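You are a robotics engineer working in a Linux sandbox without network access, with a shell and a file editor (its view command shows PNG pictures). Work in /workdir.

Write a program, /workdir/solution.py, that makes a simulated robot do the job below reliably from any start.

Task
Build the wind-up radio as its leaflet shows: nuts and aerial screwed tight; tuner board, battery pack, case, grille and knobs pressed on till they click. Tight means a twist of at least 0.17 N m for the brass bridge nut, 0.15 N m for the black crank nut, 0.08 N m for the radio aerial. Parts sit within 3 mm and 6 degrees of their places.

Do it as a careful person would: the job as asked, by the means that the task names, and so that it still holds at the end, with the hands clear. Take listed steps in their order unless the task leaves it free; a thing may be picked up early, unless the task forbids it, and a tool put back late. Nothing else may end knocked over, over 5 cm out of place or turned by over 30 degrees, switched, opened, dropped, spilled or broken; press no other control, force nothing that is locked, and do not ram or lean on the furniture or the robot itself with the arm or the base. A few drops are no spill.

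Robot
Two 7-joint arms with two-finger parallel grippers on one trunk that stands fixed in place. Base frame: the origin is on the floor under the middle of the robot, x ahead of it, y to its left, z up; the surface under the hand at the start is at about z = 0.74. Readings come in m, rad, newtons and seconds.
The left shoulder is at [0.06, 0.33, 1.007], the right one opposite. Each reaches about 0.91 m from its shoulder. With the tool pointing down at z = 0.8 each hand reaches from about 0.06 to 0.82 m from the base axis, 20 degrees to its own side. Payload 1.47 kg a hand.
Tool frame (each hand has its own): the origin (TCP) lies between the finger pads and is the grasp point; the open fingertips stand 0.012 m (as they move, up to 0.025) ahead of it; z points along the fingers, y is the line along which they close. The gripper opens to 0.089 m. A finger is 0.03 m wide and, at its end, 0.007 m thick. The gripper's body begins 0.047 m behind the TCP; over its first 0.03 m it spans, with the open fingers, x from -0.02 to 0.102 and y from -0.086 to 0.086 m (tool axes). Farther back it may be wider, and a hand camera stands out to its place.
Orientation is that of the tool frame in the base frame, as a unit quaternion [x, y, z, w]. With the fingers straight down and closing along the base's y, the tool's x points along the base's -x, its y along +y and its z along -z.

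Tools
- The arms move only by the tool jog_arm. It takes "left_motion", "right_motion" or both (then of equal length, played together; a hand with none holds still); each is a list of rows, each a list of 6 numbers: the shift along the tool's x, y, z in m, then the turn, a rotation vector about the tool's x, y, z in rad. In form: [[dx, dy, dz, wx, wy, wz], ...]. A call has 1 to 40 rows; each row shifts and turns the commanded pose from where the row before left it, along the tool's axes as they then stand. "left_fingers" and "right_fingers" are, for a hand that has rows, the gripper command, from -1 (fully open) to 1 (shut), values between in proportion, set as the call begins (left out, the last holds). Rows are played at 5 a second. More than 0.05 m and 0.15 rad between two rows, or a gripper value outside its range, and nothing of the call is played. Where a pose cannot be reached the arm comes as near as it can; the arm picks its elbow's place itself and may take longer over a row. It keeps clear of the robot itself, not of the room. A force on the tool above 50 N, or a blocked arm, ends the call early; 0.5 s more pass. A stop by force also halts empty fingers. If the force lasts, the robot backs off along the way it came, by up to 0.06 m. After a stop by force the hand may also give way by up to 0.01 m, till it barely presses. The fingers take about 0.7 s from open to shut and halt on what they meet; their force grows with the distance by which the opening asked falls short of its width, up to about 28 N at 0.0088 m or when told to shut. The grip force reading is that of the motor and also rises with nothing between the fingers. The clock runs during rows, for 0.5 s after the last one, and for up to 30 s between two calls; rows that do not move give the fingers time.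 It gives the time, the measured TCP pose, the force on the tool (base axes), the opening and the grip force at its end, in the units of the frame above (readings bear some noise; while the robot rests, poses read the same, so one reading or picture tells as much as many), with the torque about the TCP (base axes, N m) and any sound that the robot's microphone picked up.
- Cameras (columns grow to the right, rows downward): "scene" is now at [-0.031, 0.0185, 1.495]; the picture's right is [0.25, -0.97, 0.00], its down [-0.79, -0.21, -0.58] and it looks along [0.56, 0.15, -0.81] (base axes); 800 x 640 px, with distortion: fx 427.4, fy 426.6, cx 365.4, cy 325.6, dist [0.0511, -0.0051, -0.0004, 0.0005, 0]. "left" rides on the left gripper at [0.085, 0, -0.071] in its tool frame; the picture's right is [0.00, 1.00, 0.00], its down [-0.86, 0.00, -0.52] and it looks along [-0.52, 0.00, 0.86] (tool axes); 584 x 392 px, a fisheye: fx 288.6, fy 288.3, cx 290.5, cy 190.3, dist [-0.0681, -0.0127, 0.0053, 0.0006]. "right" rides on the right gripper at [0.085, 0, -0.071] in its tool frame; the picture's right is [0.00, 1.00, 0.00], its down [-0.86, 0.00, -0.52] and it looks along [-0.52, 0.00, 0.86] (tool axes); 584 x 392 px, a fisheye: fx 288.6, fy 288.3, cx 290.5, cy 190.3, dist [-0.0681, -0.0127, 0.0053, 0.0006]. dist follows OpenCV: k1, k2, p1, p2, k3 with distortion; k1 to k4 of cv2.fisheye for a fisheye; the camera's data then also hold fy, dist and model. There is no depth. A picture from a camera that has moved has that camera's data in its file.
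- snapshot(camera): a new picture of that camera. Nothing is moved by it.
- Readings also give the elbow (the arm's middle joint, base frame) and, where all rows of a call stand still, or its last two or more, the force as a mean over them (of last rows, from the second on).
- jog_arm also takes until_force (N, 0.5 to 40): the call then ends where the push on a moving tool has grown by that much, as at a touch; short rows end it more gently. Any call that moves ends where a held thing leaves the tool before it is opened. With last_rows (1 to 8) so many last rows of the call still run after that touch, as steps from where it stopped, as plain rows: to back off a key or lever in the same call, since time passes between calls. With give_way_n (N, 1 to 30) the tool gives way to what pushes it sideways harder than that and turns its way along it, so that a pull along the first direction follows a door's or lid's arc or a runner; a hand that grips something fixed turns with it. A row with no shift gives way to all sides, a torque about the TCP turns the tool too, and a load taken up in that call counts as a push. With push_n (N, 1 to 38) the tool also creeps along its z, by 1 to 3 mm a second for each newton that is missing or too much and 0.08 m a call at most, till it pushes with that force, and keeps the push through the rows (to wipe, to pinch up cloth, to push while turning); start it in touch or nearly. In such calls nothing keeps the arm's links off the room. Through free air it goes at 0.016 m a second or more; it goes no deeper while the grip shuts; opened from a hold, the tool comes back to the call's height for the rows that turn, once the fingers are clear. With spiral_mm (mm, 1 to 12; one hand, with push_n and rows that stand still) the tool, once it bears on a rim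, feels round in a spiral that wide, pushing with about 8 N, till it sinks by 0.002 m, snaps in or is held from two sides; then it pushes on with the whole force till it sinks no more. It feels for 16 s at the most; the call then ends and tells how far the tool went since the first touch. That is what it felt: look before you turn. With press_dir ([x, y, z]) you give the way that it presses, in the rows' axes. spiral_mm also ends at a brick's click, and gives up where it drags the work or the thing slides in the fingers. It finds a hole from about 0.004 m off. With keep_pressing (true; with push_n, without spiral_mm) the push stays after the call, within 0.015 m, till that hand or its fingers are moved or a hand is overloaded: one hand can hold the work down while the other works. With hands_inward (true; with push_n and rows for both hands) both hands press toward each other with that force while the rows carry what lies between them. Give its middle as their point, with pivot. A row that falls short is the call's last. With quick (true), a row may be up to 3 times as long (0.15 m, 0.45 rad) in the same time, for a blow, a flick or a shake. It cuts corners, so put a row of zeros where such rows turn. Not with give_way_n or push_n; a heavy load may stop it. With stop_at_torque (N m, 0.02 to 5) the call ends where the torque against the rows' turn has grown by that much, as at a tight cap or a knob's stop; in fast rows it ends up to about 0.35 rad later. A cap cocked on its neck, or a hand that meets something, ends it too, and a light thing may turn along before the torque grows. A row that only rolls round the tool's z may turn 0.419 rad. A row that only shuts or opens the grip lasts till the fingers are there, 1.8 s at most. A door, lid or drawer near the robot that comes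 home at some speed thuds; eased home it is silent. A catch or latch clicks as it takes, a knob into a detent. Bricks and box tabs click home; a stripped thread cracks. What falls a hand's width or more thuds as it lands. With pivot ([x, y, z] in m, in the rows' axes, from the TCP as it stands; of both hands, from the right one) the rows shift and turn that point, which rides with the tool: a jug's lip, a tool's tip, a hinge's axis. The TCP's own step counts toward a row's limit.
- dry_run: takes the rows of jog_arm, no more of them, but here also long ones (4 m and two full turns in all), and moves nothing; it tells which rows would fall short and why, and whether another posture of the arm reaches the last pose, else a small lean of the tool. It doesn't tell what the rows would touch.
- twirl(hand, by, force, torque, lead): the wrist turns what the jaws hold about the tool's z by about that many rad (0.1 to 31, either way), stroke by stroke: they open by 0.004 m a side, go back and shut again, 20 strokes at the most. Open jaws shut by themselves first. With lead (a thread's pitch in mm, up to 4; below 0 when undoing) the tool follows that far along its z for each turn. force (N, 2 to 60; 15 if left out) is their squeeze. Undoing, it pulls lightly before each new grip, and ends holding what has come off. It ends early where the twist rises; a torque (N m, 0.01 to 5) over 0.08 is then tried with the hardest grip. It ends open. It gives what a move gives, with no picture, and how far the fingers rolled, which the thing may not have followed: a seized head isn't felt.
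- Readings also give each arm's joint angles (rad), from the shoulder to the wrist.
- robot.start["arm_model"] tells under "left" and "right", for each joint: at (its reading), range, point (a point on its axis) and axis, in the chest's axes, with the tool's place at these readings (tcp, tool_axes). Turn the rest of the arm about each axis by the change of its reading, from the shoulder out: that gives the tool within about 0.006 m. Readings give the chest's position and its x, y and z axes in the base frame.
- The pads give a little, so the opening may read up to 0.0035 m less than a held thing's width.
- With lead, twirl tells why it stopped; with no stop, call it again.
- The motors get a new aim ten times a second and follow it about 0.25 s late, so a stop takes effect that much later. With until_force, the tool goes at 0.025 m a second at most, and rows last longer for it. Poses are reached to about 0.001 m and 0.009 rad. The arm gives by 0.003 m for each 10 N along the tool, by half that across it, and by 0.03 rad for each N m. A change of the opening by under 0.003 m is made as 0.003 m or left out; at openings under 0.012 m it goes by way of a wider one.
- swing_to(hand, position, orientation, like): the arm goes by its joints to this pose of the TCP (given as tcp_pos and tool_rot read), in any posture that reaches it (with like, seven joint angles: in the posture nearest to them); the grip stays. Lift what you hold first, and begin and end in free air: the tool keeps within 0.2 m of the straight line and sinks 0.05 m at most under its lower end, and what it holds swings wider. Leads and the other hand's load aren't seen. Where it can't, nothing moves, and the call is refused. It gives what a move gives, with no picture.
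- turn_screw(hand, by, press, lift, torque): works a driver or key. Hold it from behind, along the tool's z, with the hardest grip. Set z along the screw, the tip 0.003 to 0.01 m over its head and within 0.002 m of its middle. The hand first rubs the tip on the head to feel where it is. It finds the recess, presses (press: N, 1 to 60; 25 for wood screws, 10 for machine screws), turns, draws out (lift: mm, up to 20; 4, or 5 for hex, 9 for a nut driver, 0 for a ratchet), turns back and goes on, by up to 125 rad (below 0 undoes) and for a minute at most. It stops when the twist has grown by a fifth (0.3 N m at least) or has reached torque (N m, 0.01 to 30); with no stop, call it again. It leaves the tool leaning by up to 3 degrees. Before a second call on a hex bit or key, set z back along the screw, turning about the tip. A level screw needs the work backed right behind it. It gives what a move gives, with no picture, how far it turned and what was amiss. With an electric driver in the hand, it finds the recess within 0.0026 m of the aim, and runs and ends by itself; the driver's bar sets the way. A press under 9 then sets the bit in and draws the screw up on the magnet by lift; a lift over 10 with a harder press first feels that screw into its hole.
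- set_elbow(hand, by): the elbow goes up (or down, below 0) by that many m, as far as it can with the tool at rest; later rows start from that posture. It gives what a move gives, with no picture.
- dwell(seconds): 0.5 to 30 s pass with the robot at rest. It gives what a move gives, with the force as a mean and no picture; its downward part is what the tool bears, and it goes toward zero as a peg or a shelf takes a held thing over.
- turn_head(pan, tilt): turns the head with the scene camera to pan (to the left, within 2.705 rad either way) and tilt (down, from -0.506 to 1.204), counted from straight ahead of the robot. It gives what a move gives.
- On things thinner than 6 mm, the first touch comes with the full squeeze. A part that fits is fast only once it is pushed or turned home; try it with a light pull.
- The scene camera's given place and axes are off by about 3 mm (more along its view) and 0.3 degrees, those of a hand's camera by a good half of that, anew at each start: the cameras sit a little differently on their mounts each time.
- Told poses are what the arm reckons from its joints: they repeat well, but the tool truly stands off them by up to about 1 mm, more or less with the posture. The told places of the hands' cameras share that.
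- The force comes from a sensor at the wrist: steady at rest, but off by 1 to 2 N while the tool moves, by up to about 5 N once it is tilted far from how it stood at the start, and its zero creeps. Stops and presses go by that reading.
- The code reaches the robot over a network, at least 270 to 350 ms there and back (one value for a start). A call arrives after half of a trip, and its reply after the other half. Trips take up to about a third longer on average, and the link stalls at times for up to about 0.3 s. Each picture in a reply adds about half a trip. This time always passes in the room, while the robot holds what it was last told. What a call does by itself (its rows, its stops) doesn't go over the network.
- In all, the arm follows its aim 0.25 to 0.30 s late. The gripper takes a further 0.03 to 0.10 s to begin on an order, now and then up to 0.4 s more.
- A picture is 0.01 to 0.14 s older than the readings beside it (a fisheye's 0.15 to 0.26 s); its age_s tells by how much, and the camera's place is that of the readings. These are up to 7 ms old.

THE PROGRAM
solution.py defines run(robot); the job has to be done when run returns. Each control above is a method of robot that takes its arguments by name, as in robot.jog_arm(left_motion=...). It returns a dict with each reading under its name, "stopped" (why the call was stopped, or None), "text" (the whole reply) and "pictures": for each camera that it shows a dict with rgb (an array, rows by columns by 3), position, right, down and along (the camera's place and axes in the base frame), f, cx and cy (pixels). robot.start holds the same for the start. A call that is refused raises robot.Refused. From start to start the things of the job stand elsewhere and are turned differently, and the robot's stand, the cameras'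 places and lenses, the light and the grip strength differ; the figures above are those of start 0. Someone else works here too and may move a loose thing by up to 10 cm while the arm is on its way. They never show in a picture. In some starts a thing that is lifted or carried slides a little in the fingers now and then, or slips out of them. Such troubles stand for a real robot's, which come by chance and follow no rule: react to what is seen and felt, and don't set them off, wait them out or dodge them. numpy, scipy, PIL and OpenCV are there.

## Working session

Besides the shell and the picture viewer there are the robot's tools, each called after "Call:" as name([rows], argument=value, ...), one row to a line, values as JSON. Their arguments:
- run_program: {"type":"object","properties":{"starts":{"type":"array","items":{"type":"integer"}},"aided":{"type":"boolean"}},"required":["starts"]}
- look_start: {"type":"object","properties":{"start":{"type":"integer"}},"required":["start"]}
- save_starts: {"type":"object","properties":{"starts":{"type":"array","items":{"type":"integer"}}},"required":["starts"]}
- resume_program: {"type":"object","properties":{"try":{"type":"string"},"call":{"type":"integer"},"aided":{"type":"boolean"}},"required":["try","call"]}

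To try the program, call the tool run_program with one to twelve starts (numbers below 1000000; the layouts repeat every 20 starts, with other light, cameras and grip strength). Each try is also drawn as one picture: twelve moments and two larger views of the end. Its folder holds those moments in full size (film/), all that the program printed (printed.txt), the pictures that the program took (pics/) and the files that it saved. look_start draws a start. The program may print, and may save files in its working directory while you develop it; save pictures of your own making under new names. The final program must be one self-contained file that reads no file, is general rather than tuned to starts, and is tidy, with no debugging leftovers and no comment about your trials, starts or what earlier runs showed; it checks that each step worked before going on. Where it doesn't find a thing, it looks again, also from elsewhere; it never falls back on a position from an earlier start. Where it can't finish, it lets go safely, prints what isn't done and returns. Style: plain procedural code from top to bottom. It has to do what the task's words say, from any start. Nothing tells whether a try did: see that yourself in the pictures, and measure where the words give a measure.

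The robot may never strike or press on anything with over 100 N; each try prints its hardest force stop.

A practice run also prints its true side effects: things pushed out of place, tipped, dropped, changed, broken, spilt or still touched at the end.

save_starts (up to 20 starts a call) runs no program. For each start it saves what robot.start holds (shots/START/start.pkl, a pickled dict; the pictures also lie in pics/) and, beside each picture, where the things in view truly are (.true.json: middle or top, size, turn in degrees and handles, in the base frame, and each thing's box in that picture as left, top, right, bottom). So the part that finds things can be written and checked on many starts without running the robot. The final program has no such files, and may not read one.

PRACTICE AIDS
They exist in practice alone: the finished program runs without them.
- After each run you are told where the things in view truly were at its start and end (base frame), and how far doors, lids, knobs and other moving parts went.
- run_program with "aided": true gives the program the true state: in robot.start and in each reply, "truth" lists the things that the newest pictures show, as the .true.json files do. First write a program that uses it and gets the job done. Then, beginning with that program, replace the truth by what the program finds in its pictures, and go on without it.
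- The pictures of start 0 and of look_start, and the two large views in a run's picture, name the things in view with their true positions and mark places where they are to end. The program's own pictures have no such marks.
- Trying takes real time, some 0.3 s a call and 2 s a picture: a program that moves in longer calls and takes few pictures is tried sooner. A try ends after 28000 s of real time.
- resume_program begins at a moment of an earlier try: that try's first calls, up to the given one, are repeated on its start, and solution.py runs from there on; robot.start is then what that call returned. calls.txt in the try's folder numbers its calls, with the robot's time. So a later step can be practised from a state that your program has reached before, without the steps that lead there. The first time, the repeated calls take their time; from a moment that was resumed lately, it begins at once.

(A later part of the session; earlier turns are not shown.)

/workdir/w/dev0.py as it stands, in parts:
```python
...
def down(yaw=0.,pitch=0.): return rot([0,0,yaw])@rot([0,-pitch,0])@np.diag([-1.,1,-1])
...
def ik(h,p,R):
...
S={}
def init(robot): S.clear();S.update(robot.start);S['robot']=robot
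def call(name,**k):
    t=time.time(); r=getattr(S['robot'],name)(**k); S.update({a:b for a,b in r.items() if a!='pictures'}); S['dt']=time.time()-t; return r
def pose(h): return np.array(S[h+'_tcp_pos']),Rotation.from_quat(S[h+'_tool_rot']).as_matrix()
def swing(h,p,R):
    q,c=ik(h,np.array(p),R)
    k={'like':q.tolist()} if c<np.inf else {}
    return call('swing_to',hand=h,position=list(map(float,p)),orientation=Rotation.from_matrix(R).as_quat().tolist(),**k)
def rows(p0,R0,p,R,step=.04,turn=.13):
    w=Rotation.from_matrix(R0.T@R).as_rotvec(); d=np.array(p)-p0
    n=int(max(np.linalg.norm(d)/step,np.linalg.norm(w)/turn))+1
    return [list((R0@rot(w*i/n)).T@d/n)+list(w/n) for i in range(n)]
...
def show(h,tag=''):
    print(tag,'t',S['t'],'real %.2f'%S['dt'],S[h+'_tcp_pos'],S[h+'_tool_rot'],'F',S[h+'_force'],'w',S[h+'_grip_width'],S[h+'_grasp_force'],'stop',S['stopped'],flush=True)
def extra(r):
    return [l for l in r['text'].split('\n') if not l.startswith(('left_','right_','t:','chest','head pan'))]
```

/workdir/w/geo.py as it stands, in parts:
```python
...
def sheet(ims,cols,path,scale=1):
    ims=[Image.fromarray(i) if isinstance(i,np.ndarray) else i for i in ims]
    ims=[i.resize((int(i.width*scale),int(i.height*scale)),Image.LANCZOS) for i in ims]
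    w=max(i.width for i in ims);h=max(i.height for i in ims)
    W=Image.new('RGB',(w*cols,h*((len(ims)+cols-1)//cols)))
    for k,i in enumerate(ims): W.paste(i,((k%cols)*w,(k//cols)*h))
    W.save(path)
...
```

Call:
run_program(starts=[0,1,2,4,6,8,10,12,13,15,16,18])

```text
start 0: the program ran to its end; ended at 131 s after 79 calls; force stops 0; side effects: none; picture: runs/005_start0/film.png
truly, at the start (base frame, m): radio chassis middle [0.462, 0.219, 0.796], turned -180.0 degrees; spring drum middle [0.7, -0.037, 0.78], turned 18.0 degrees; cream gear middle [0.571, -0.083, 0.771], turned -51.0 degrees; red gear middle [0.354, 0.005, 0.757], turned -114.0 degrees; small dynamo middle [0.509, -0.235, 0.754], turned -30.0 degrees; white spacer middle [0.343, 0.087, 0.757], turned -56.0 degrees; white spacer middle [0.313, 0.223, 0.757], turned 104.0 degrees; blue gear bridge middle [0.492, -0.026, 0.769], turned -90.0 degrees; small loudspeaker middle [0.585, -0.257, 0.764], turned 93.0 degrees; yellow crank middle [0.299, 0.294, 0.755], turned 99.0 degrees; brass bridge nut middle [0.326, 0.098, 0.747], turned -147.0 degrees; brass bridge nut middle [0.635, 0.171, 0.747], turned -55.0 degrees; tuner board middle [0.626, 0.379, 0.749], turned -77.0 degrees; green battery pack middle [0.4, 0.518, 0.747], turned -66.0 degrees; teal radio case middle [0.621, 0.628, 0.779], turned 51.0 degrees; speaker grille middle [0.298, 0.52, 0.747], turned -63.0 degrees
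truly, at the end (base frame, m): radio chassis middle [0.462, 0.219, 0.796], turned -180.0 degrees; spring drum middle [0.7, -0.037, 0.78], turned 18.0 degrees; cream gear middle [0.571, -0.083, 0.771], turned -51.0 degrees; red gear middle [0.354, 0.005, 0.757], turned -114.0 degrees; small dynamo middle [0.509, -0.235, 0.754], turned -30.0 degrees; white spacer middle [0.343, 0.087, 0.757], turned -56.0 degrees; white spacer middle [0.313, 0.223, 0.757], turned 104.0 degrees; blue gear bridge middle [0.492, -0.026, 0.769], turned -90.0 degrees; small loudspeaker middle [0.585, -0.257, 0.764], turned 93.0 degrees; yellow crank middle [0.299, 0.294, 0.755], turned 99.0 degrees; brass bridge nut middle [0.326, 0.098, 0.747], turned -147.0 degrees; brass bridge nut middle [0.635, 0.171, 0.747], turned -55.0 degrees; tuner board middle [0.626, 0.379, 0.749], turned -77.0 degrees; green battery pack middle [0.4, 0.518, 0.747], turned -66.0 degrees; teal radio case middle [0.621, 0.628, 0.779], turned 51.0 degrees; speaker grille middle [0.298, 0.52, 0.747], turned -63.0 degrees

start 1: the program ran to its end; ended at 129 s after 79 calls; force stops 0; side effects: none; picture: runs/005_start1/film.png
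truly, at the start (base frame, m): radio chassis middle [0.52, 0.05, 0.796], turned -90.0 degrees; spring drum middle [0.684, -0.384, 0.78], turned -126.0 degrees; cream gear middle [0.65, 0.015, 0.757], turned -48.0 degrees; red gear middle [0.658, -0.204, 0.753], turned -84.0 degrees; small dynamo middle [0.67, -0.089, 0.756], turned -49.0 degrees; white spacer middle [0.569, -0.183, 0.771], turned -22.0 degrees; white spacer middle [0.493, -0.387, 0.771], turned 156.0 degrees; blue gear bridge middle [0.481, -0.267, 0.769], turned -86.0 degrees; small loudspeaker middle [0.358, -0.326, 0.764], turned 5.0 degrees; yellow crank middle [0.386, -0.001, 0.755], turned -100.0 degrees; brass bridge nut middle [0.338, -0.242, 0.747], turned 74.0 degrees; brass bridge nut middle [0.454, -0.111, 0.747], turned 24.0 degrees; tuner board middle [0.38, 0.174, 0.749], turned -116.0 degrees; green battery pack middle [0.301, 0.175, 0.747], turned 83.0 degrees; teal radio case middle [0.465, 0.309, 0.779], turned 1.0 degrees; speaker grille middle [0.407, 0.462, 0.747], turned 133.0 degrees
truly, at the end (base frame, m): radio chassis middle [0.52, 0.05, 0.796], turned -90.0 degrees; spring drum middle [0.684, -0.384, 0.78], turned -126.0 degrees; cream gear middle [0.65, 0.015, 0.757], turned -48.0 degrees; red gear middle [0.658, -0.204, 0.753], turned -84.0 degrees; small dynamo middle [0.67, -0.089, 0.756], turned -49.0 degrees; white spacer middle [0.569, -0.183, 0.771], turned -22.0 degrees; white spacer middle [0.493, -0.387, 0.771], turned 156.0 degrees; blue gear bridge middle [0.481, -0.267, 0.769], turned -86.0 degrees; small loudspeaker middle [0.358, -0.326, 0.764], turned 5.0 degrees; yellow crank middle [0.386, -0.001, 0.755], turned -100.0 degrees; brass bridge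 nut middle [0.338, -0.242, 0.747], turned 74.0 degrees; brass bridge nut middle [0.454, -0.111, 0.747], turned 24.0 degrees; tuner board middle [0.38, 0.174, 0.749], turned -116.0 degrees; green battery pack middle [0.301, 0.175, 0.747], turned 83.0 degrees; teal radio case middle [0.465, 0.309, 0.779], turned 1.0 degrees; speaker grille middle [0.407, 0.462, 0.747], turned 133.0 degrees

start 2: the program ran to its end; ended at 135 s after 79 calls; force stops 0; side effects: none; picture: runs/005_start2/film.png
truly, at the start (base frame, m): radio chassis middle [0.52, 0.2, 0.796], turned -90.0 degrees; spring drum middle [0.386, -0.054, 0.78], turned -103.0 degrees; cream gear middle [0.614, -0.134, 0.771], turned 2.0 degrees; red gear middle [0.439, 0.031, 0.757], turned 160.0 degrees; small dynamo middle [0.675, -0.279, 0.754], turned 178.0 degrees; white spacer middle [0.321, 0.164, 0.757], turned 49.0 degrees; white spacer middle [0.403, 0.125, 0.757], turned -122.0 degrees; blue gear bridge middle [0.533, -0.083, 0.769], turned -88.0 degrees; small loudspeaker middle [0.413, -0.189, 0.764], turned 21.0 degrees; yellow crank middle [0.377, 0.027, 0.755], turned 93.0 degrees; brass bridge nut middle [0.322, 0.039, 0.747], turned -15.0 degrees; brass bridge nut middle [0.668, 0.12, 0.747], turned -127.0 degrees; tuner board middle [0.379, 0.316, 0.749], turned 44.0 degrees; green battery pack middle [0.669, 0.246, 0.747], turned 7.0 degrees; teal radio case middle [0.572, 0.521, 0.779], turned -91.0 degrees; speaker grille middle [0.394, 0.59, 0.747], turned -169.0 degrees
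truly, at the end (base frame, m): radio chassis middle [0.52, 0.2, 0.796], turned -90.0 degrees; spring drum middle [0.386, -0.054, 0.78], turned -103.0 degrees; cream gear middle [0.614, -0.134, 0.771], turned 2.0 degrees; red gear middle [0.439, 0.031, 0.757], turned 160.0 degrees; small dynamo middle [0.675, -0.279, 0.754], turned 178.0 degrees; white spacer middle [0.321, 0.164, 0.757], turned 49.0 degrees; white spacer middle [0.403, 0.125, 0.757], turned -122.0 degrees; blue gear bridge middle [0.533, -0.083, 0.769], turned -88.0 degrees; small loudspeaker middle [0.413, -0.189, 0.764], turned 21.0 degrees; yellow crank middle [0.377, 0.027, 0.755], turned 93.0 degrees; brass bridge nut middle [0.322, 0.039, 0.747], turned -15.0 degrees; brass bridge nut middle [0.668, 0.12, 0.747], turned -127.0 degrees; tuner board middle [0.379, 0.316, 0.749], turned 44.0 degrees; green battery pack middle [0.669, 0.246, 0.747], turned 7.0 degrees; teal radio case middle [0.572, 0.521, 0.779], turned -91.0 degrees; speaker grille middle [0.394, 0.59, 0.747], turned -169.0 degrees

start 4: the program ran to its end; ended at 139 s after 79 calls; force stops 0; side effects: none; picture: runs/005_start4/film.png
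truly, at the start (base frame, m): radio chassis middle [0.629, 0.166, 0.796], turned 178.0 degrees; spring drum middle [0.473, -0.105, 0.78], turned 129.0 degrees; cream gear middle [0.46, -0.324, 0.757], turned 108.0 degrees; red gear middle [0.645, -0.021, 0.757], turned 109.0 degrees; small dynamo middle [0.457, -0.017, 0.756], turned 5.0 degrees; white spacer middle [0.673, -0.073, 0.747], turned 168.0 degrees; white spacer middle [0.717, -0.081, 0.757], turned -80.0 degrees; blue gear bridge middle [0.566, -0.198, 0.769], turned -90.0 degrees; small loudspeaker middle [0.568, -0.016, 0.764], turned -69.0 degrees; yellow crank middle [0.463, 0.053, 0.755], turned 90.0 degrees; brass bridge nut middle [0.762, 0.039, 0.747], turned -14.0 degrees; brass bridge nut middle [0.451, -0.231, 0.747], turned -162.0 degrees; tuner board middle [0.352, 0.14, 0.745], turned 85.0 degrees; green battery pack middle [0.382, -0.094, 0.747], turned -162.0 degrees; teal radio case middle [0.617, 0.454, 0.779], turned -179.0 degrees; speaker grille middle [0.39, 0.329, 0.747], turned 104.0 degrees
truly, at the end (base frame, m): radio chassis middle [0.629, 0.166, 0.796], turned 178.0 degrees; spring drum middle [0.473, -0.105, 0.78], turned 129.0 degrees; cream gear middle [0.46, -0.324, 0.757], turned 108.0 degrees; red gear middle [0.645, -0.021, 0.757], turned 109.0 degrees; small dynamo middle [0.457, -0.017, 0.756], turned 5.0 degrees; white spacer middle [0.673, -0.073, 0.747], turned 168.0 degrees; white spacer middle [0.717, -0.081, 0.757], turned -80.0 degrees; blue gear bridge middle [0.566, -0.198, 0.769], turned -90.0 degrees; small loudspeaker middle [0.568, -0.016, 0.764], turned -69.0 degrees; yellow crank middle [0.463, 0.053, 0.755], turned 90.0 degrees; brass bridge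 nut middle [0.762, 0.039, 0.747], turned -14.0 degrees; brass bridge nut middle [0.451, -0.231, 0.747], turned -162.0 degrees; tuner board middle [0.352, 0.14, 0.745], turned 85.0 degrees; green battery pack middle [0.382, -0.094, 0.747], turned -162.0 degrees; teal radio case middle [0.617, 0.454, 0.779], turned -179.0 degrees; speaker grille middle [0.39, 0.329, 0.747], turned 104.0 degrees

start 6: the program ran to its end; ended at 137 s after 79 calls; force stops 0; side effects: none; picture: runs/005_start6/film.png
truly, at the start (base frame, m): radio chassis middle [0.513, 0.057, 0.796], turned 38.0 degrees; spring drum middle [0.581, -0.211, 0.794], turned 76.0 degrees; cream gear middle [0.332, -0.264, 0.757], turned -4.0 degrees; red gear middle [0.39, -0.139, 0.755], turned -86.0 degrees; small dynamo middle [0.387, -0.298, 0.756], turned -139.0 degrees; white spacer middle [0.32, -0.186, 0.757], turned -54.0 degrees; white spacer middle [0.269, -0.078, 0.757], turned -144.0 degrees; blue gear bridge middle [0.442, -0.226, 0.769], turned -90.0 degrees; small loudspeaker middle [0.58, -0.46, 0.764], turned 110.0 degrees; yellow crank middle [0.303, 0.25, 0.755], turned 11.0 degrees; brass bridge nut middle [0.365, -0.153, 0.747], turned -93.0 degrees; brass bridge nut middle [0.339, -0.088, 0.747], turned -22.0 degrees; tuner board middle [0.313, 0.099, 0.771], turned -95.0 degrees; green battery pack middle [0.306, -0.024, 0.747], turned 80.0 degrees; teal radio case middle [0.544, 0.324, 0.779], turned 3.0 degrees; speaker grille middle [0.323, 0.476, 0.747], turned 71.0 degrees
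truly, at the end (base frame, m): radio chassis middle [0.513, 0.057, 0.796], turned 38.0 degrees; spring drum middle [0.581, -0.211, 0.794], turned 76.0 degrees; cream gear middle [0.332, -0.264, 0.757], turned -4.0 degrees; red gear middle [0.39, -0.139, 0.755], turned -86.0 degrees; small dynamo middle [0.387, -0.298, 0.756], turned -139.0 degrees; white spacer middle [0.32, -0.186, 0.757], turned -54.0 degrees; white spacer middle [0.269, -0.078, 0.757], turned -144.0 degrees; blue gear bridge middle [0.442, -0.226, 0.769], turned -90.0 degrees; small loudspeaker middle [0.58, -0.46, 0.764], turned 110.0 degrees; yellow crank middle [0.303, 0.25, 0.755], turned 11.0 degrees; brass bridge nut middle [0.365, -0.153, 0.747], turned -93.0 degrees; brass bridge nut middle [0.339, -0.088, 0.747], turned -22.0 degrees; tuner board middle [0.313, 0.099, 0.771], turned -95.0 degrees; green battery pack middle [0.306, -0.024, 0.747], turned 80.0 degrees; teal radio case middle [0.544, 0.324, 0.779], turned 3.0 degrees; speaker grille middle [0.323, 0.476, 0.747], turned 71.0 degrees

start 8: the program ran to its end; ended at 132 s after 79 calls; force stops 0; side effects: none; picture: runs/005_start8/film.png
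truly, at the start (base frame, m): radio chassis middle [0.57, 0.2, 0.796], turned -90.0 degrees; spring drum middle [0.669, -0.289, 0.78], turned -153.0 degrees; cream gear middle [0.725, -0.103, 0.756], turned 13.0 degrees; red gear middle [0.486, 0.021, 0.757], turned -154.0 degrees; small dynamo middle [0.449, -0.058, 0.756], turned -157.0 degrees; white spacer middle [0.613, -0.097, 0.771], turned 9.0 degrees; white spacer middle [0.659, -0.065, 0.771], turned 70.0 degrees; blue gear bridge middle [0.542, -0.076, 0.769], turned -90.0 degrees; small loudspeaker middle [0.435, -0.251, 0.764], turned 138.0 degrees; yellow crank middle [0.412, 0.411, 0.755], turned 4.0 degrees; brass bridge nut middle [0.43, 0.164, 0.747], turned -75.0 degrees; brass bridge nut middle [0.359, 0.017, 0.747], turned 11.0 degrees; tuner board middle [0.697, 0.089, 0.749], turned -45.0 degrees; green battery pack middle [0.542, 0.376, 0.747], turned 29.0 degrees; teal radio case middle [0.772, 0.538, 0.779], turned 138.0 degrees; speaker grille middle [0.472, 0.587, 0.747], turned -62.0 degrees
truly, at the end (base frame, m): radio chassis middle [0.57, 0.2, 0.796], turned -90.0 degrees; spring drum middle [0.669, -0.289, 0.78], turned -153.0 degrees; cream gear middle [0.725, -0.103, 0.756], turned 13.0 degrees; red gear middle [0.486, 0.021, 0.757], turned -154.0 degrees; small dynamo middle [0.449, -0.058, 0.756], turned -157.0 degrees; white spacer middle [0.613, -0.097, 0.771], turned 9.0 degrees; white spacer middle [0.659, -0.065, 0.771], turned 70.0 degrees; blue gear bridge middle [0.542, -0.076, 0.769], turned -90.0 degrees; small loudspeaker middle [0.435, -0.251, 0.764], turned 138.0 degrees; yellow crank middle [0.412, 0.411, 0.755], turned 4.0 degrees; brass bridge nut middle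 [0.43, 0.164, 0.747], turned -75.0 degrees; brass bridge nut middle [0.359, 0.017, 0.747], turned 11.0 degrees; tuner board middle [0.697, 0.089, 0.749], turned -45.0 degrees; green battery pack middle [0.542, 0.376, 0.747], turned 29.0 degrees; teal radio case middle [0.772, 0.538, 0.779], turned 138.0 degrees; speaker grille middle [0.472, 0.587, 0.747], turned -62.0 degrees

start 10: the program ran to its end; ended at 132 s after 79 calls; force stops 0; side effects: none; picture: runs/005_start10/film.png
truly, at the start (base frame, m): radio chassis middle [0.57, 0.2, 0.796], turned -90.0 degrees; spring drum middle [0.596, -0.299, 0.78], turned -155.0 degrees; cream gear middle [0.7, 0.045, 0.757], turned 21.0 degrees; red gear middle [0.479, -0.091, 0.757], turned -23.0 degrees; small dynamo middle [0.724, -0.049, 0.756], turned 109.0 degrees; white spacer middle [0.7, 0.136, 0.757], turned 171.0 degrees; white spacer middle [0.457, -0.014, 0.747], turned 29.0 degrees; blue gear bridge middle [0.542, -0.076, 0.769], turned -90.0 degrees; small loudspeaker middle [0.788, -0.151, 0.764], turned 123.0 degrees; yellow crank middle [0.415, 0.08, 0.755], turned 123.0 degrees; brass bridge nut middle [0.486, -0.036, 0.747], turned -101.0 degrees; brass bridge nut middle [0.427, -0.24, 0.747], turned -177.0 degrees; tuner board middle [0.409, 0.227, 0.749], turned -143.0 degrees; green battery pack middle [0.406, -0.173, 0.747], turned 82.0 degrees; teal radio case middle [0.598, 0.534, 0.779], turned -91.0 degrees; speaker grille middle [0.457, 0.573, 0.747], turned 18.0 degrees
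truly, at the end (base frame, m): radio chassis middle [0.57, 0.2, 0.796], turned -90.0 degrees; spring drum middle [0.596, -0.299, 0.78], turned -155.0 degrees; cream gear middle [0.7, 0.045, 0.757], turned 21.0 degrees; red gear middle [0.479, -0.091, 0.757], turned -23.0 degrees; small dynamo middle [0.724, -0.049, 0.756], turned 109.0 degrees; white spacer middle [0.7, 0.136, 0.757], turned 171.0 degrees; white spacer middle [0.457, -0.014, 0.747], turned 29.0 degrees; blue gear bridge middle [0.542, -0.076, 0.769], turned -90.0 degrees; small loudspeaker middle [0.788, -0.151, 0.764], turned 123.0 degrees; yellow crank middle [0.415, 0.08, 0.755], turned 123.0 degrees; brass bridge nut middle [0.486, -0.036, 0.747], turned -101.0 degrees; brass bridge nut middle [0.427, -0.24, 0.747], turned -177.0 degrees; tuner board middle [0.409, 0.227, 0.749], turned -143.0 degrees; green battery pack middle [0.406, -0.173, 0.747], turned 82.0 degrees; teal radio case middle [0.598, 0.534, 0.779], turned -91.0 degrees; speaker grille middle [0.457, 0.573, 0.747], turned 18.0 degrees

start 12: the program ran to its end; ended at 137 s after 79 calls; force stops 0; side effects: none; picture: runs/005_start12/film.png
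truly, at the start (base frame, m): radio chassis middle [0.623, 0.204, 0.796], turned 55.0 degrees; spring drum middle [0.514, -0.313, 0.787], turned 126.0 degrees; cream gear middle [0.362, -0.168, 0.757], turned 114.0 degrees; red gear middle [0.766, -0.251, 0.757], turned -170.0 degrees; small dynamo middle [0.386, -0.098, 0.756], turned 12.0 degrees; white spacer middle [0.447, -0.069, 0.757], turned 144.0 degrees; white spacer middle [0.718, -0.197, 0.757], turned -73.0 degrees; blue gear bridge middle [0.542, -0.126, 0.769], turned -90.0 degrees; small loudspeaker middle [0.655, -0.339, 0.764], turned 86.0 degrees; yellow crank middle [0.446, 0.128, 0.755], turned -123.0 degrees; brass bridge nut middle [0.725, 0.028, 0.747], turned 125.0 degrees; brass bridge nut middle [0.486, -0.222, 0.747], turned -9.0 degrees; tuner board middle [0.431, 0.265, 0.749], turned 110.0 degrees; green battery pack middle [0.406, 0.022, 0.747], turned 24.0 degrees; teal radio case middle [0.718, 0.556, 0.779], turned 50.0 degrees; speaker grille middle [0.412, 0.47, 0.747], turned -139.0 degrees
truly, at the end (base frame, m): radio chassis middle [0.623, 0.204, 0.796], turned 55.0 degrees; spring drum middle [0.514, -0.313, 0.787], turned 126.0 degrees; cream gear middle [0.362, -0.168, 0.757], turned 114.0 degrees; red gear middle [0.766, -0.251, 0.757], turned -170.0 degrees; small dynamo middle [0.386, -0.098, 0.756], turned 12.0 degrees; white spacer middle [0.447, -0.069, 0.757], turned 144.0 degrees; white spacer middle [0.718, -0.197, 0.757], turned -73.0 degrees; blue gear bridge middle [0.542, -0.126, 0.769], turned -90.0 degrees; small loudspeaker middle [0.655, -0.339, 0.764], turned 86.0 degrees; yellow crank middle [0.446, 0.128, 0.755], turned -123.0 degrees; brass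 bridge nut middle [0.725, 0.028, 0.747], turned 125.0 degrees; brass bridge nut middle [0.486, -0.222, 0.747], turned -9.0 degrees; tuner board middle [0.431, 0.265, 0.749], turned 110.0 degrees; green battery pack middle [0.406, 0.022, 0.747], turned 24.0 degrees; teal radio case middle [0.718, 0.556, 0.779], turned 50.0 degrees; speaker grille middle [0.412, 0.47, 0.747], turned -139.0 degrees

start 13: the program ran to its end; ended at 130 s after 79 calls; force stops 0; side effects: none; picture: runs/005_start13/film.png
truly, at the start (base frame, m): radio chassis middle [0.576, 0.117, 0.796], turned -58.0 degrees; spring drum middle [0.357, -0.249, 0.78], turned -43.0 degrees; cream gear middle [0.511, -0.391, 0.757], turned -105.0 degrees; red gear middle [0.59, -0.088, 0.77], turned -173.0 degrees; small dynamo middle [0.456, -0.325, 0.756], turned 28.0 degrees; white spacer middle [0.343, -0.155, 0.757], turned -40.0 degrees; white spacer middle [0.585, -0.235, 0.771], turned -83.0 degrees; blue gear bridge middle [0.492, -0.176, 0.769], turned -90.0 degrees; small loudspeaker middle [0.547, -0.3, 0.768], turned -90.0 degrees; yellow crank middle [0.384, -0.103, 0.755], turned 151.0 degrees; brass bridge nut middle [0.391, 0.044, 0.747], turned 167.0 degrees; brass bridge nut middle [0.64, -0.405, 0.747], turned -169.0 degrees; tuner board middle [0.288, 0.125, 0.745], turned -79.0 degrees; green battery pack middle [0.404, 0.23, 0.747], turned 67.0 degrees; teal radio case middle [0.592, 0.411, 0.779], turned 178.0 degrees; speaker grille middle [0.385, 0.565, 0.747], turned -157.0 degrees
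truly, at the end (base frame, m): radio chassis middle [0.576, 0.117, 0.796], turned -58.0 degrees; spring drum middle [0.357, -0.249, 0.78], turned -43.0 degrees; cream gear middle [0.511, -0.391, 0.757], turned -105.0 degrees; red gear middle [0.59, -0.088, 0.77], turned -173.0 degrees; small dynamo middle [0.456, -0.325, 0.756], turned 28.0 degrees; white spacer middle [0.343, -0.155, 0.757], turned -40.0 degrees; white spacer middle [0.585, -0.235, 0.771], turned -83.0 degrees; blue gear bridge middle [0.492, -0.176, 0.769], turned -90.0 degrees; small loudspeaker middle [0.547, -0.3, 0.768], turned -90.0 degrees; yellow crank middle [0.384, -0.103, 0.755], turned 151.0 degrees; brass bridge nut middle [0.391, 0.044, 0.747], turned 167.0 degrees; brass bridge nut middle [0.64, -0.405, 0.747], turned -169.0 degrees; tuner board middle [0.288, 0.125, 0.745], turned -79.0 degrees; green battery pack middle [0.404, 0.23, 0.747], turned 67.0 degrees; teal radio case middle [0.592, 0.411, 0.779], turned 178.0 degrees; speaker grille middle [0.385, 0.565, 0.747], turned -157.0 degrees

start 15: the program ran to its end; ended at 127 s after 76 calls; force stops 0; side effects: none; picture: runs/005_start15/film.png
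truly, at the start (base frame, m): radio chassis middle [0.517, 0.141, 0.796], turned -91.0 degrees; spring drum middle [0.663, -0.316, 0.78], turned -126.0 degrees; cream gear middle [0.367, -0.145, 0.756], turned 53.0 degrees; red gear middle [0.369, -0.056, 0.757], turned 92.0 degrees; small dynamo middle [0.639, 0.074, 0.756], turned 103.0 degrees; white spacer middle [0.445, -0.053, 0.757], turned -123.0 degrees; white spacer middle [0.689, 0.065, 0.757], turned -177.0 degrees; blue gear bridge middle [0.492, -0.126, 0.769], turned -90.0 degrees; small loudspeaker middle [0.532, -0.328, 0.764], turned 22.0 degrees; yellow crank middle [0.384, -0.228, 0.755], turned -137.0 degrees; brass bridge nut middle [0.737, -0.071, 0.747], turned 114.0 degrees; brass bridge nut middle [0.652, 0.017, 0.747], turned 35.0 degrees; tuner board middle [0.354, 0.164, 0.749], turned 2.0 degrees; green battery pack middle [0.385, 0.004, 0.747], turned -154.0 degrees; teal radio case middle [0.584, 0.474, 0.779], turned -99.0 degrees; speaker grille middle [0.378, 0.421, 0.747], turned 137.0 degrees
truly, at the end (base frame, m): radio chassis middle [0.517, 0.141, 0.796], turned -91.0 degrees; spring drum middle [0.663, -0.316, 0.78], turned -126.0 degrees; cream gear middle [0.367, -0.145, 0.756], turned 53.0 degrees; red gear middle [0.369, -0.056, 0.757], turned 92.0 degrees; small dynamo middle [0.639, 0.074, 0.756], turned 103.0 degrees; white spacer middle [0.445, -0.053, 0.757], turned -123.0 degrees; white spacer middle [0.689, 0.065, 0.757], turned -177.0 degrees; blue gear bridge middle [0.492, -0.126, 0.769], turned -90.0 degrees; small loudspeaker middle [0.532, -0.328, 0.764], turned 22.0 degrees; yellow crank middle [0.384, -0.228, 0.755], turned -137.0 degrees; brass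 bridge nut middle [0.737, -0.071, 0.747], turned 114.0 degrees; brass bridge nut middle [0.652, 0.017, 0.747], turned 35.0 degrees; tuner board middle [0.354, 0.164, 0.749], turned 2.0 degrees; green battery pack middle [0.385, 0.004, 0.747], turned -154.0 degrees; teal radio case middle [0.584, 0.474, 0.779], turned -99.0 degrees; speaker grille middle [0.378, 0.421, 0.747], turned 137.0 degrees

start 16: the program ran to its end; ended at 132 s after 79 calls; force stops 0; side effects: none; picture: runs/005_start16/film.png
truly, at the start (base frame, m): radio chassis middle [0.581, 0.272, 0.796], turned 104.0 degrees; spring drum middle [0.336, 0.032, 0.78], turned 5.0 degrees; cream gear middle [0.543, -0.126, 0.771], turned 14.0 degrees; red gear middle [0.505, 0.109, 0.756], turned 94.0 degrees; small dynamo middle [0.676, 0.08, 0.756], turned -73.0 degrees; white spacer middle [0.393, -0.126, 0.757], turned 123.0 degrees; white spacer middle [0.552, -0.251, 0.757], turned 37.0 degrees; blue gear bridge middle [0.492, -0.026, 0.769], turned -90.0 degrees; small loudspeaker middle [0.812, -0.085, 0.764], turned 34.0 degrees; yellow crank middle [0.347, 0.116, 0.755], turned -139.0 degrees; brass bridge nut middle [0.434, 0.321, 0.747], turned 111.0 degrees; brass bridge nut middle [0.439, -0.077, 0.747], turned 60.0 degrees; tuner board middle [0.405, 0.221, 0.749], turned 119.0 degrees; green battery pack middle [0.424, 0.103, 0.747], turned -112.0 degrees; teal radio case middle [0.581, 0.556, 0.779], turned -86.0 degrees; speaker grille middle [0.406, 0.437, 0.747], turned 124.0 degrees
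truly, at the end (base frame, m): radio chassis middle [0.581, 0.272, 0.796], turned 104.0 degrees; spring drum middle [0.336, 0.032, 0.78], turned 5.0 degrees; cream gear middle [0.543, -0.126, 0.771], turned 14.0 degrees; red gear middle [0.505, 0.109, 0.756], turned 94.0 degrees; small dynamo middle [0.676, 0.08, 0.756], turned -73.0 degrees; white spacer middle [0.393, -0.126, 0.757], turned 123.0 degrees; white spacer middle [0.552, -0.251, 0.757], turned 37.0 degrees; blue gear bridge middle [0.492, -0.026, 0.769], turned -90.0 degrees; small loudspeaker middle [0.812, -0.085, 0.764], turned 34.0 degrees; yellow crank middle [0.347, 0.116, 0.755], turned -139.0 degrees; brass bridge nut middle [0.434, 0.321, 0.747], turned 111.0 degrees; brass bridge nut middle [0.439, -0.077, 0.747], turned 60.0 degrees; tuner board middle [0.405, 0.221, 0.749], turned 119.0 degrees; green battery pack middle [0.424, 0.103, 0.747], turned -112.0 degrees; teal radio case middle [0.581, 0.556, 0.779], turned -86.0 degrees; speaker grille middle [0.406, 0.437, 0.747], turned 124.0 degrees

start 18: the program ran to its end; ended at 130 s after 79 calls; force stops 0; side effects: none; picture: runs/005_start18/film.png
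truly, at the start (base frame, m): radio chassis middle [0.52, 0.05, 0.796], turned -90.0 degrees; spring drum middle [0.684, -0.25, 0.787], turned 34.0 degrees; cream gear middle [0.641, -0.031, 0.757], turned 124.0 degrees; red gear middle [0.396, -0.045, 0.757], turned -147.0 degrees; small dynamo middle [0.325, -0.167, 0.756], turned -100.0 degrees; white spacer middle [0.697, -0.346, 0.757], turned 11.0 degrees; white spacer middle [0.599, -0.378, 0.757], turned 125.0 degrees; blue gear bridge middle [0.5, -0.199, 0.769], turned -92.0 degrees; small loudspeaker middle [0.418, -0.284, 0.764], turned 6.0 degrees; yellow crank middle [0.377, 0.198, 0.755], turned -143.0 degrees; brass bridge nut middle [0.302, -0.182, 0.747], turned -58.0 degrees; brass bridge nut middle [0.412, -0.187, 0.747], turned 68.0 degrees; tuner board middle [0.53, 0.277, 0.749], turned 72.0 degrees; green battery pack middle [0.348, 0.078, 0.747], turned -42.0 degrees; teal radio case middle [0.724, 0.338, 0.779], turned -171.0 degrees; speaker grille middle [0.513, 0.508, 0.747], turned -81.0 degrees
truly, at the end (base frame, m): radio chassis middle [0.52, 0.05, 0.796], turned -90.0 degrees; spring drum middle [0.684, -0.25, 0.787], turned 34.0 degrees; cream gear middle [0.641, -0.031, 0.757], turned 124.0 degrees; red gear middle [0.396, -0.045, 0.757], turned -147.0 degrees; small dynamo middle [0.325, -0.167, 0.756], turned -100.0 degrees; white spacer middle [0.697, -0.346, 0.757], turned 11.0 degrees; white spacer middle [0.599, -0.378, 0.757], turned 125.0 degrees; blue gear bridge middle [0.5, -0.199, 0.769], turned -92.0 degrees; small loudspeaker middle [0.418, -0.284, 0.764], turned 6.0 degrees; yellow crank middle [0.377, 0.198, 0.755], turned -143.0 degrees; brass bridge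 nut middle [0.302, -0.182, 0.747], turned -58.0 degrees; brass bridge nut middle [0.412, -0.187, 0.747], turned 68.0 degrees; tuner board middle [0.53, 0.277, 0.749], turned 72.0 degrees; green battery pack middle [0.348, 0.078, 0.747], turned -42.0 degrees; teal radio case middle [0.724, 0.338, 0.779], turned -171.0 degrees; speaker grille middle [0.513, 0.508, 0.747], turned -81.0 degrees
```

```bash
cd /workdir/w; cat ../runs/005*/log.txt; python3 -c "
from geo import *
sh=pickle.load(open('../runs/005_start8/shots.pkl','rb'))
sheet([x['pic']['rgb'] for x in sh[:8]],4,'a.png',.8)
"
```

```text
no ik [np.float64(0.6511553724366851), np.float64(0.005063457289145423), 0.96] 1.7453292519943295
```

View /workdir/w/a.png

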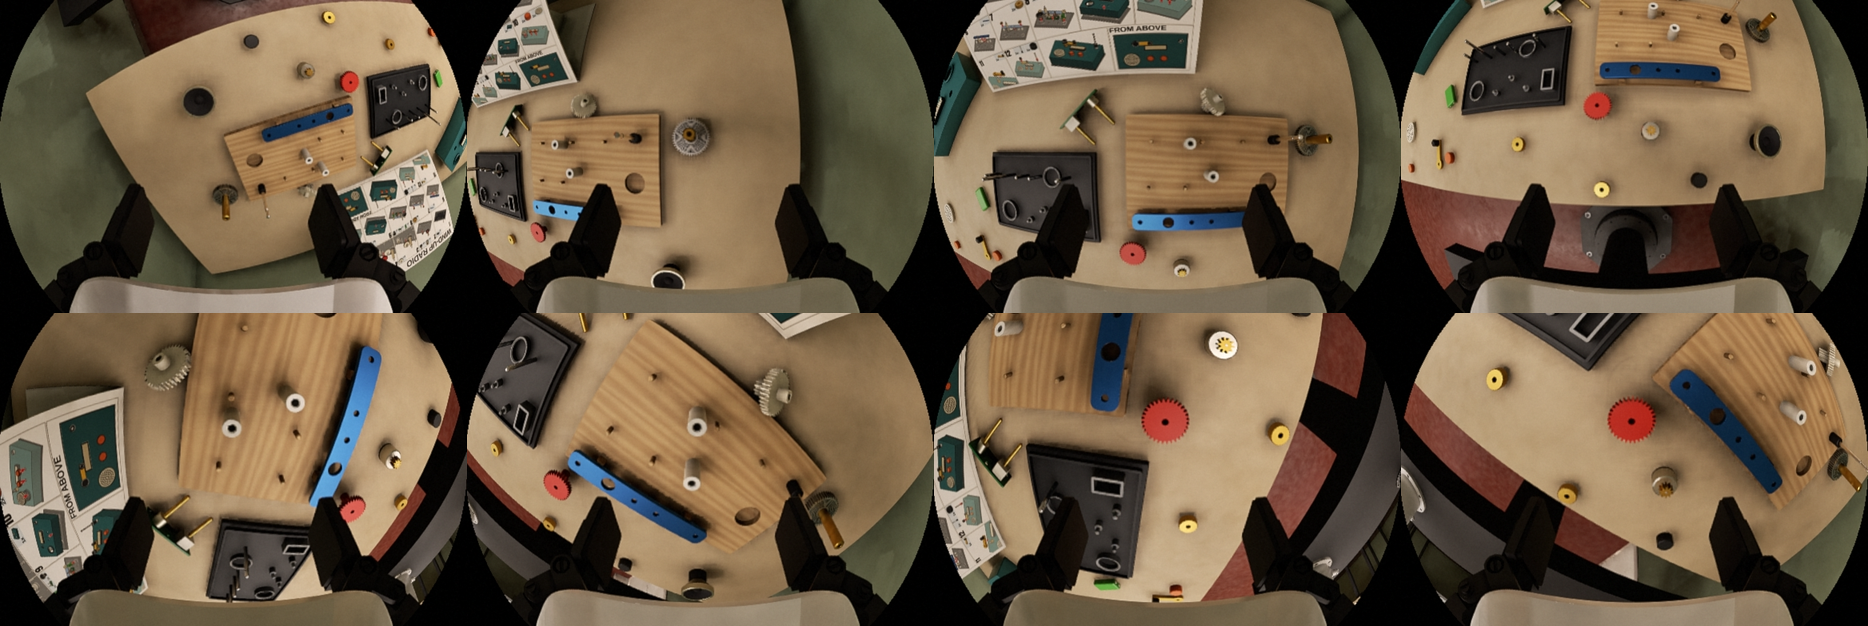

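```bash
cd /workdir/w; python3 -c "
from geo import *
np.set_printoptions(precision=3,suppress=True)
for s in (8,0,1,2):
  sh=pickle.load(open(f'../runs/005_start{s}/shots.pkl','rb'))
  for x in sh[:2]: print(s,x['pic']['position'],x['pic']['along'],x['pic']['right'],x['tool'][0])
from dev0 import *
R=down(np.pi,-.54); print(ik('right',np.array([.42,-.3,1.1])-R@[.085,0,-.071],R), ik('right',np.array([.28,-.40,1.05]),down(-np.pi*.6)))
"; head -8 ../runs/005_start8/calls.txt; ls ../runs/005_start8/pics | head -12
```

```text
8 [ 0.335 -0.178  1.136] [ 0.503 -0.13  -0.854] [0.327 0.944 0.049] [ 0.417 -0.203  1.064]
8 [ 0.65  -0.3    1.101] [-0.007  0.001 -1.   ] [-0.001 -1.    -0.   ] [ 0.614 -0.3    0.996]
0 [ 0.354 -0.146  1.113] [ 0.503 -0.061 -0.862] [0.144 0.99  0.014] [ 0.437 -0.158  1.041]
0 [ 0.651 -0.3    1.101] [-0.006  0.003 -1.   ] [-0.003 -1.    -0.003] [ 0.614 -0.3    0.996]
1 [ 0.42  -0.3    1.101] [-0.004  0.002 -1.   ] [ 0.003 -1.    -0.002] [ 0.383 -0.3    0.996]
1 [ 0.65  -0.299  1.101] [-0.002 -0.001 -1.   ] [ 0.002 -1.     0.001] [ 0.614 -0.3    0.996]
2 [ 0.344 -0.182  1.136] [ 0.443 -0.208 -0.872] [0.545 0.835 0.077] [ 0.416 -0.222  1.061]
2 [ 0.65  -0.299  1.101] [-0.002 -0.002 -1.   ] [ 0.002 -1.     0.002] [ 0.614 -0.3    0.995]
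(array([ 0.093, -0.984,  0.03 ,  2.904, -0.055,  0.685,  0.15 ]), np.float64(0.003402587726726786)) (array([-0.284, -0.874, -0.015,  2.491, -0.011,  1.524, -1.55 ]), np.float64(0.000560291243479123))
1 2.2 s swing_to
2 5.3 s swing_to
3 7.0 s swing_to
4 8.3 s dwell
5 8.6 s snapshot
6 12.5 s swing_to
7 13.9 s dwell
8 14.3 s snapshot
000_left.json
000_left.png
000_right.json
000_right.png
000_scene.json
000_scene.png
006_right.json
006_right.png
010_right.json
010_right.png
014_right.json
014_right.png
```

```bash
cd /workdir/w; cat > ../solution.py <<'EOF'
import sys,os; sys.path.insert(0,'/workdir/w')
from dev0 import *
PARK={'left':([.28,.48,1.05],down(np.pi*.6)),'right':([.28,-.40,1.05],down(-np.pi*.6))}
def run(robot):
    init(robot)
    for i in range(3):
        r=swing('right',*PARK['right']); show('right'); print(extra(r),S['right_joint angles'],S['right_elbow'])
    r=call('jog_arm',right_motion=rows(*pose('right'),*PARK['right'])); show('right'); print(extra(r),S['right_joint angles'],S['right_elbow'])
EOF
```

```text
(no output)
```

Call:
run_program(starts=[0])

```text
start 0: the program ran to its end; ended at 7 s after 4 calls; force stops 0; side effects: none; picture: runs/006_start0/film.png
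truly, at the start (base frame, m): radio chassis middle [0.462, 0.219, 0.796], turned -180.0 degrees; spring drum middle [0.7, -0.037, 0.78], turned 18.0 degrees; cream gear middle [0.571, -0.083, 0.771], turned -51.0 degrees; red gear middle [0.354, 0.005, 0.757], turned -114.0 degrees; small dynamo middle [0.509, -0.235, 0.754], turned -30.0 degrees; white spacer middle [0.343, 0.087, 0.757], turned -56.0 degrees; white spacer middle [0.313, 0.223, 0.757], turned 104.0 degrees; blue gear bridge middle [0.492, -0.026, 0.769], turned -90.0 degrees; small loudspeaker middle [0.585, -0.257, 0.764], turned 93.0 degrees; yellow crank middle [0.299, 0.294, 0.755], turned 99.0 degrees; brass bridge nut middle [0.326, 0.098, 0.747], turned -147.0 degrees; brass bridge nut middle [0.635, 0.171, 0.747], turned -55.0 degrees; tuner board middle [0.626, 0.379, 0.749], turned -77.0 degrees; green battery pack middle [0.4, 0.518, 0.747], turned -66.0 degrees; teal radio case middle [0.621, 0.628, 0.779], turned 51.0 degrees; speaker grille middle [0.298, 0.52, 0.747], turned -63.0 degrees
truly, at the end (base frame, m): radio chassis middle [0.462, 0.219, 0.796], turned -180.0 degrees; spring drum middle [0.7, -0.037, 0.78], turned 18.0 degrees; cream gear middle [0.571, -0.083, 0.771], turned -51.0 degrees; red gear middle [0.354, 0.005, 0.757], turned -114.0 degrees; small dynamo middle [0.509, -0.235, 0.754], turned -30.0 degrees; white spacer middle [0.343, 0.087, 0.757], turned -56.0 degrees; white spacer middle [0.313, 0.223, 0.757], turned 104.0 degrees; blue gear bridge middle [0.492, -0.026, 0.769], turned -90.0 degrees; small loudspeaker middle [0.585, -0.257, 0.764], turned 93.0 degrees; yellow crank middle [0.299, 0.294, 0.755], turned 99.0 degrees; brass bridge nut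 middle [0.326, 0.098, 0.747], turned -147.0 degrees; brass bridge nut middle [0.635, 0.171, 0.747], turned -55.0 degrees; tuner board middle [0.626, 0.379, 0.749], turned -77.0 degrees; green battery pack middle [0.4, 0.518, 0.747], turned -66.0 degrees; teal radio case middle [0.621, 0.628, 0.779], turned 51.0 degrees; speaker grille middle [0.298, 0.52, 0.747], turned -63.0 degrees
 t 1.3 real 0.71 [0.4392, -0.1613, 1.0428] [0.051, 0.999, 0.006, -0.008] F [0.0, -0.6, 0.2] w 0.0887 0.1 stop stopped (right hand): the arm was blocked; the commanded pose is now the measured one
['the right forearm leant on something, up to 16 N', 'stops so far: 1', 'stopped (right hand): the arm was blocked; the commanded pose is now the measured one'] [1.21, -0.284, -0.703, 2.04, -0.169, 1.332, -2.471] [0.0759, -0.3829, 1.2991]
 t 3.4 real 1.07 [0.436, -0.1624, 1.0418] [0.064, 0.998, 0.002, -0.009] F [0.2, 0.0, 0.0] w 0.0887 0.0 stop stopped (right hand): the arm was blocked (forearm on something outside); the commanded pose is now the measured one
['the right forearm leant on something, up to 51 N', 'hardest press of base, trunk or arm so far: 50 N', 'stops so far: 2', 'stopped (right hand): the arm was blocked (forearm on something outside); the commanded pose is now the measured one'] [1.079, -0.264, -0.59, 2.047, -0.136, 1.332, -2.475] [0.0691, -0.374, 1.301]
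 t 4.7 real 0.77 [0.4342, -0.1755, 1.043] [0.095, 0.995, 0.005, -0.013] F [0.1, -0.1, 0.3] w 0.0887 0.1 stop stopped (right hand): the arm was blocked (forearm on something outside); the commanded pose is now the measured one
['the right forearm leant on something, up to 26 N', 'hardest press of base, trunk or arm so far: 50 N', 'stops so far: 3', 'stopped (right hand): the arm was blocked (forearm on something outside); the commanded pose is now the measured one'] [1.051, -0.291, -0.585, 2.066, -0.143, 1.339, -2.431] [0.0641, -0.381, 1.3001]
 t 6.7 real 0.98 [0.429, -0.1756, 1.0408] [0.111, 0.994, -0.003, -0.013] F [0.0, -0.1, 0.4] w 0.0887 0.1 stop stopped in row 2 (right hand): the arm was blocked (forearm on something outside); the commanded pose is now the measured one
["right joints allow a turn about the tool's z of: [5.585, -0.698]", 'the right forearm leant on something, up to 46 N', 'hardest press of base, trunk or arm so far: 50 N', 'stops so far: 4', 'stopped in row 2 (right hand): the arm was blocked (forearm on something outside); the commanded pose is now the measured one'] [0.927, -0.279, -0.469, 2.079, -0.119, 1.34, -2.416] [0.0569, -0.373, 1.3021]
```

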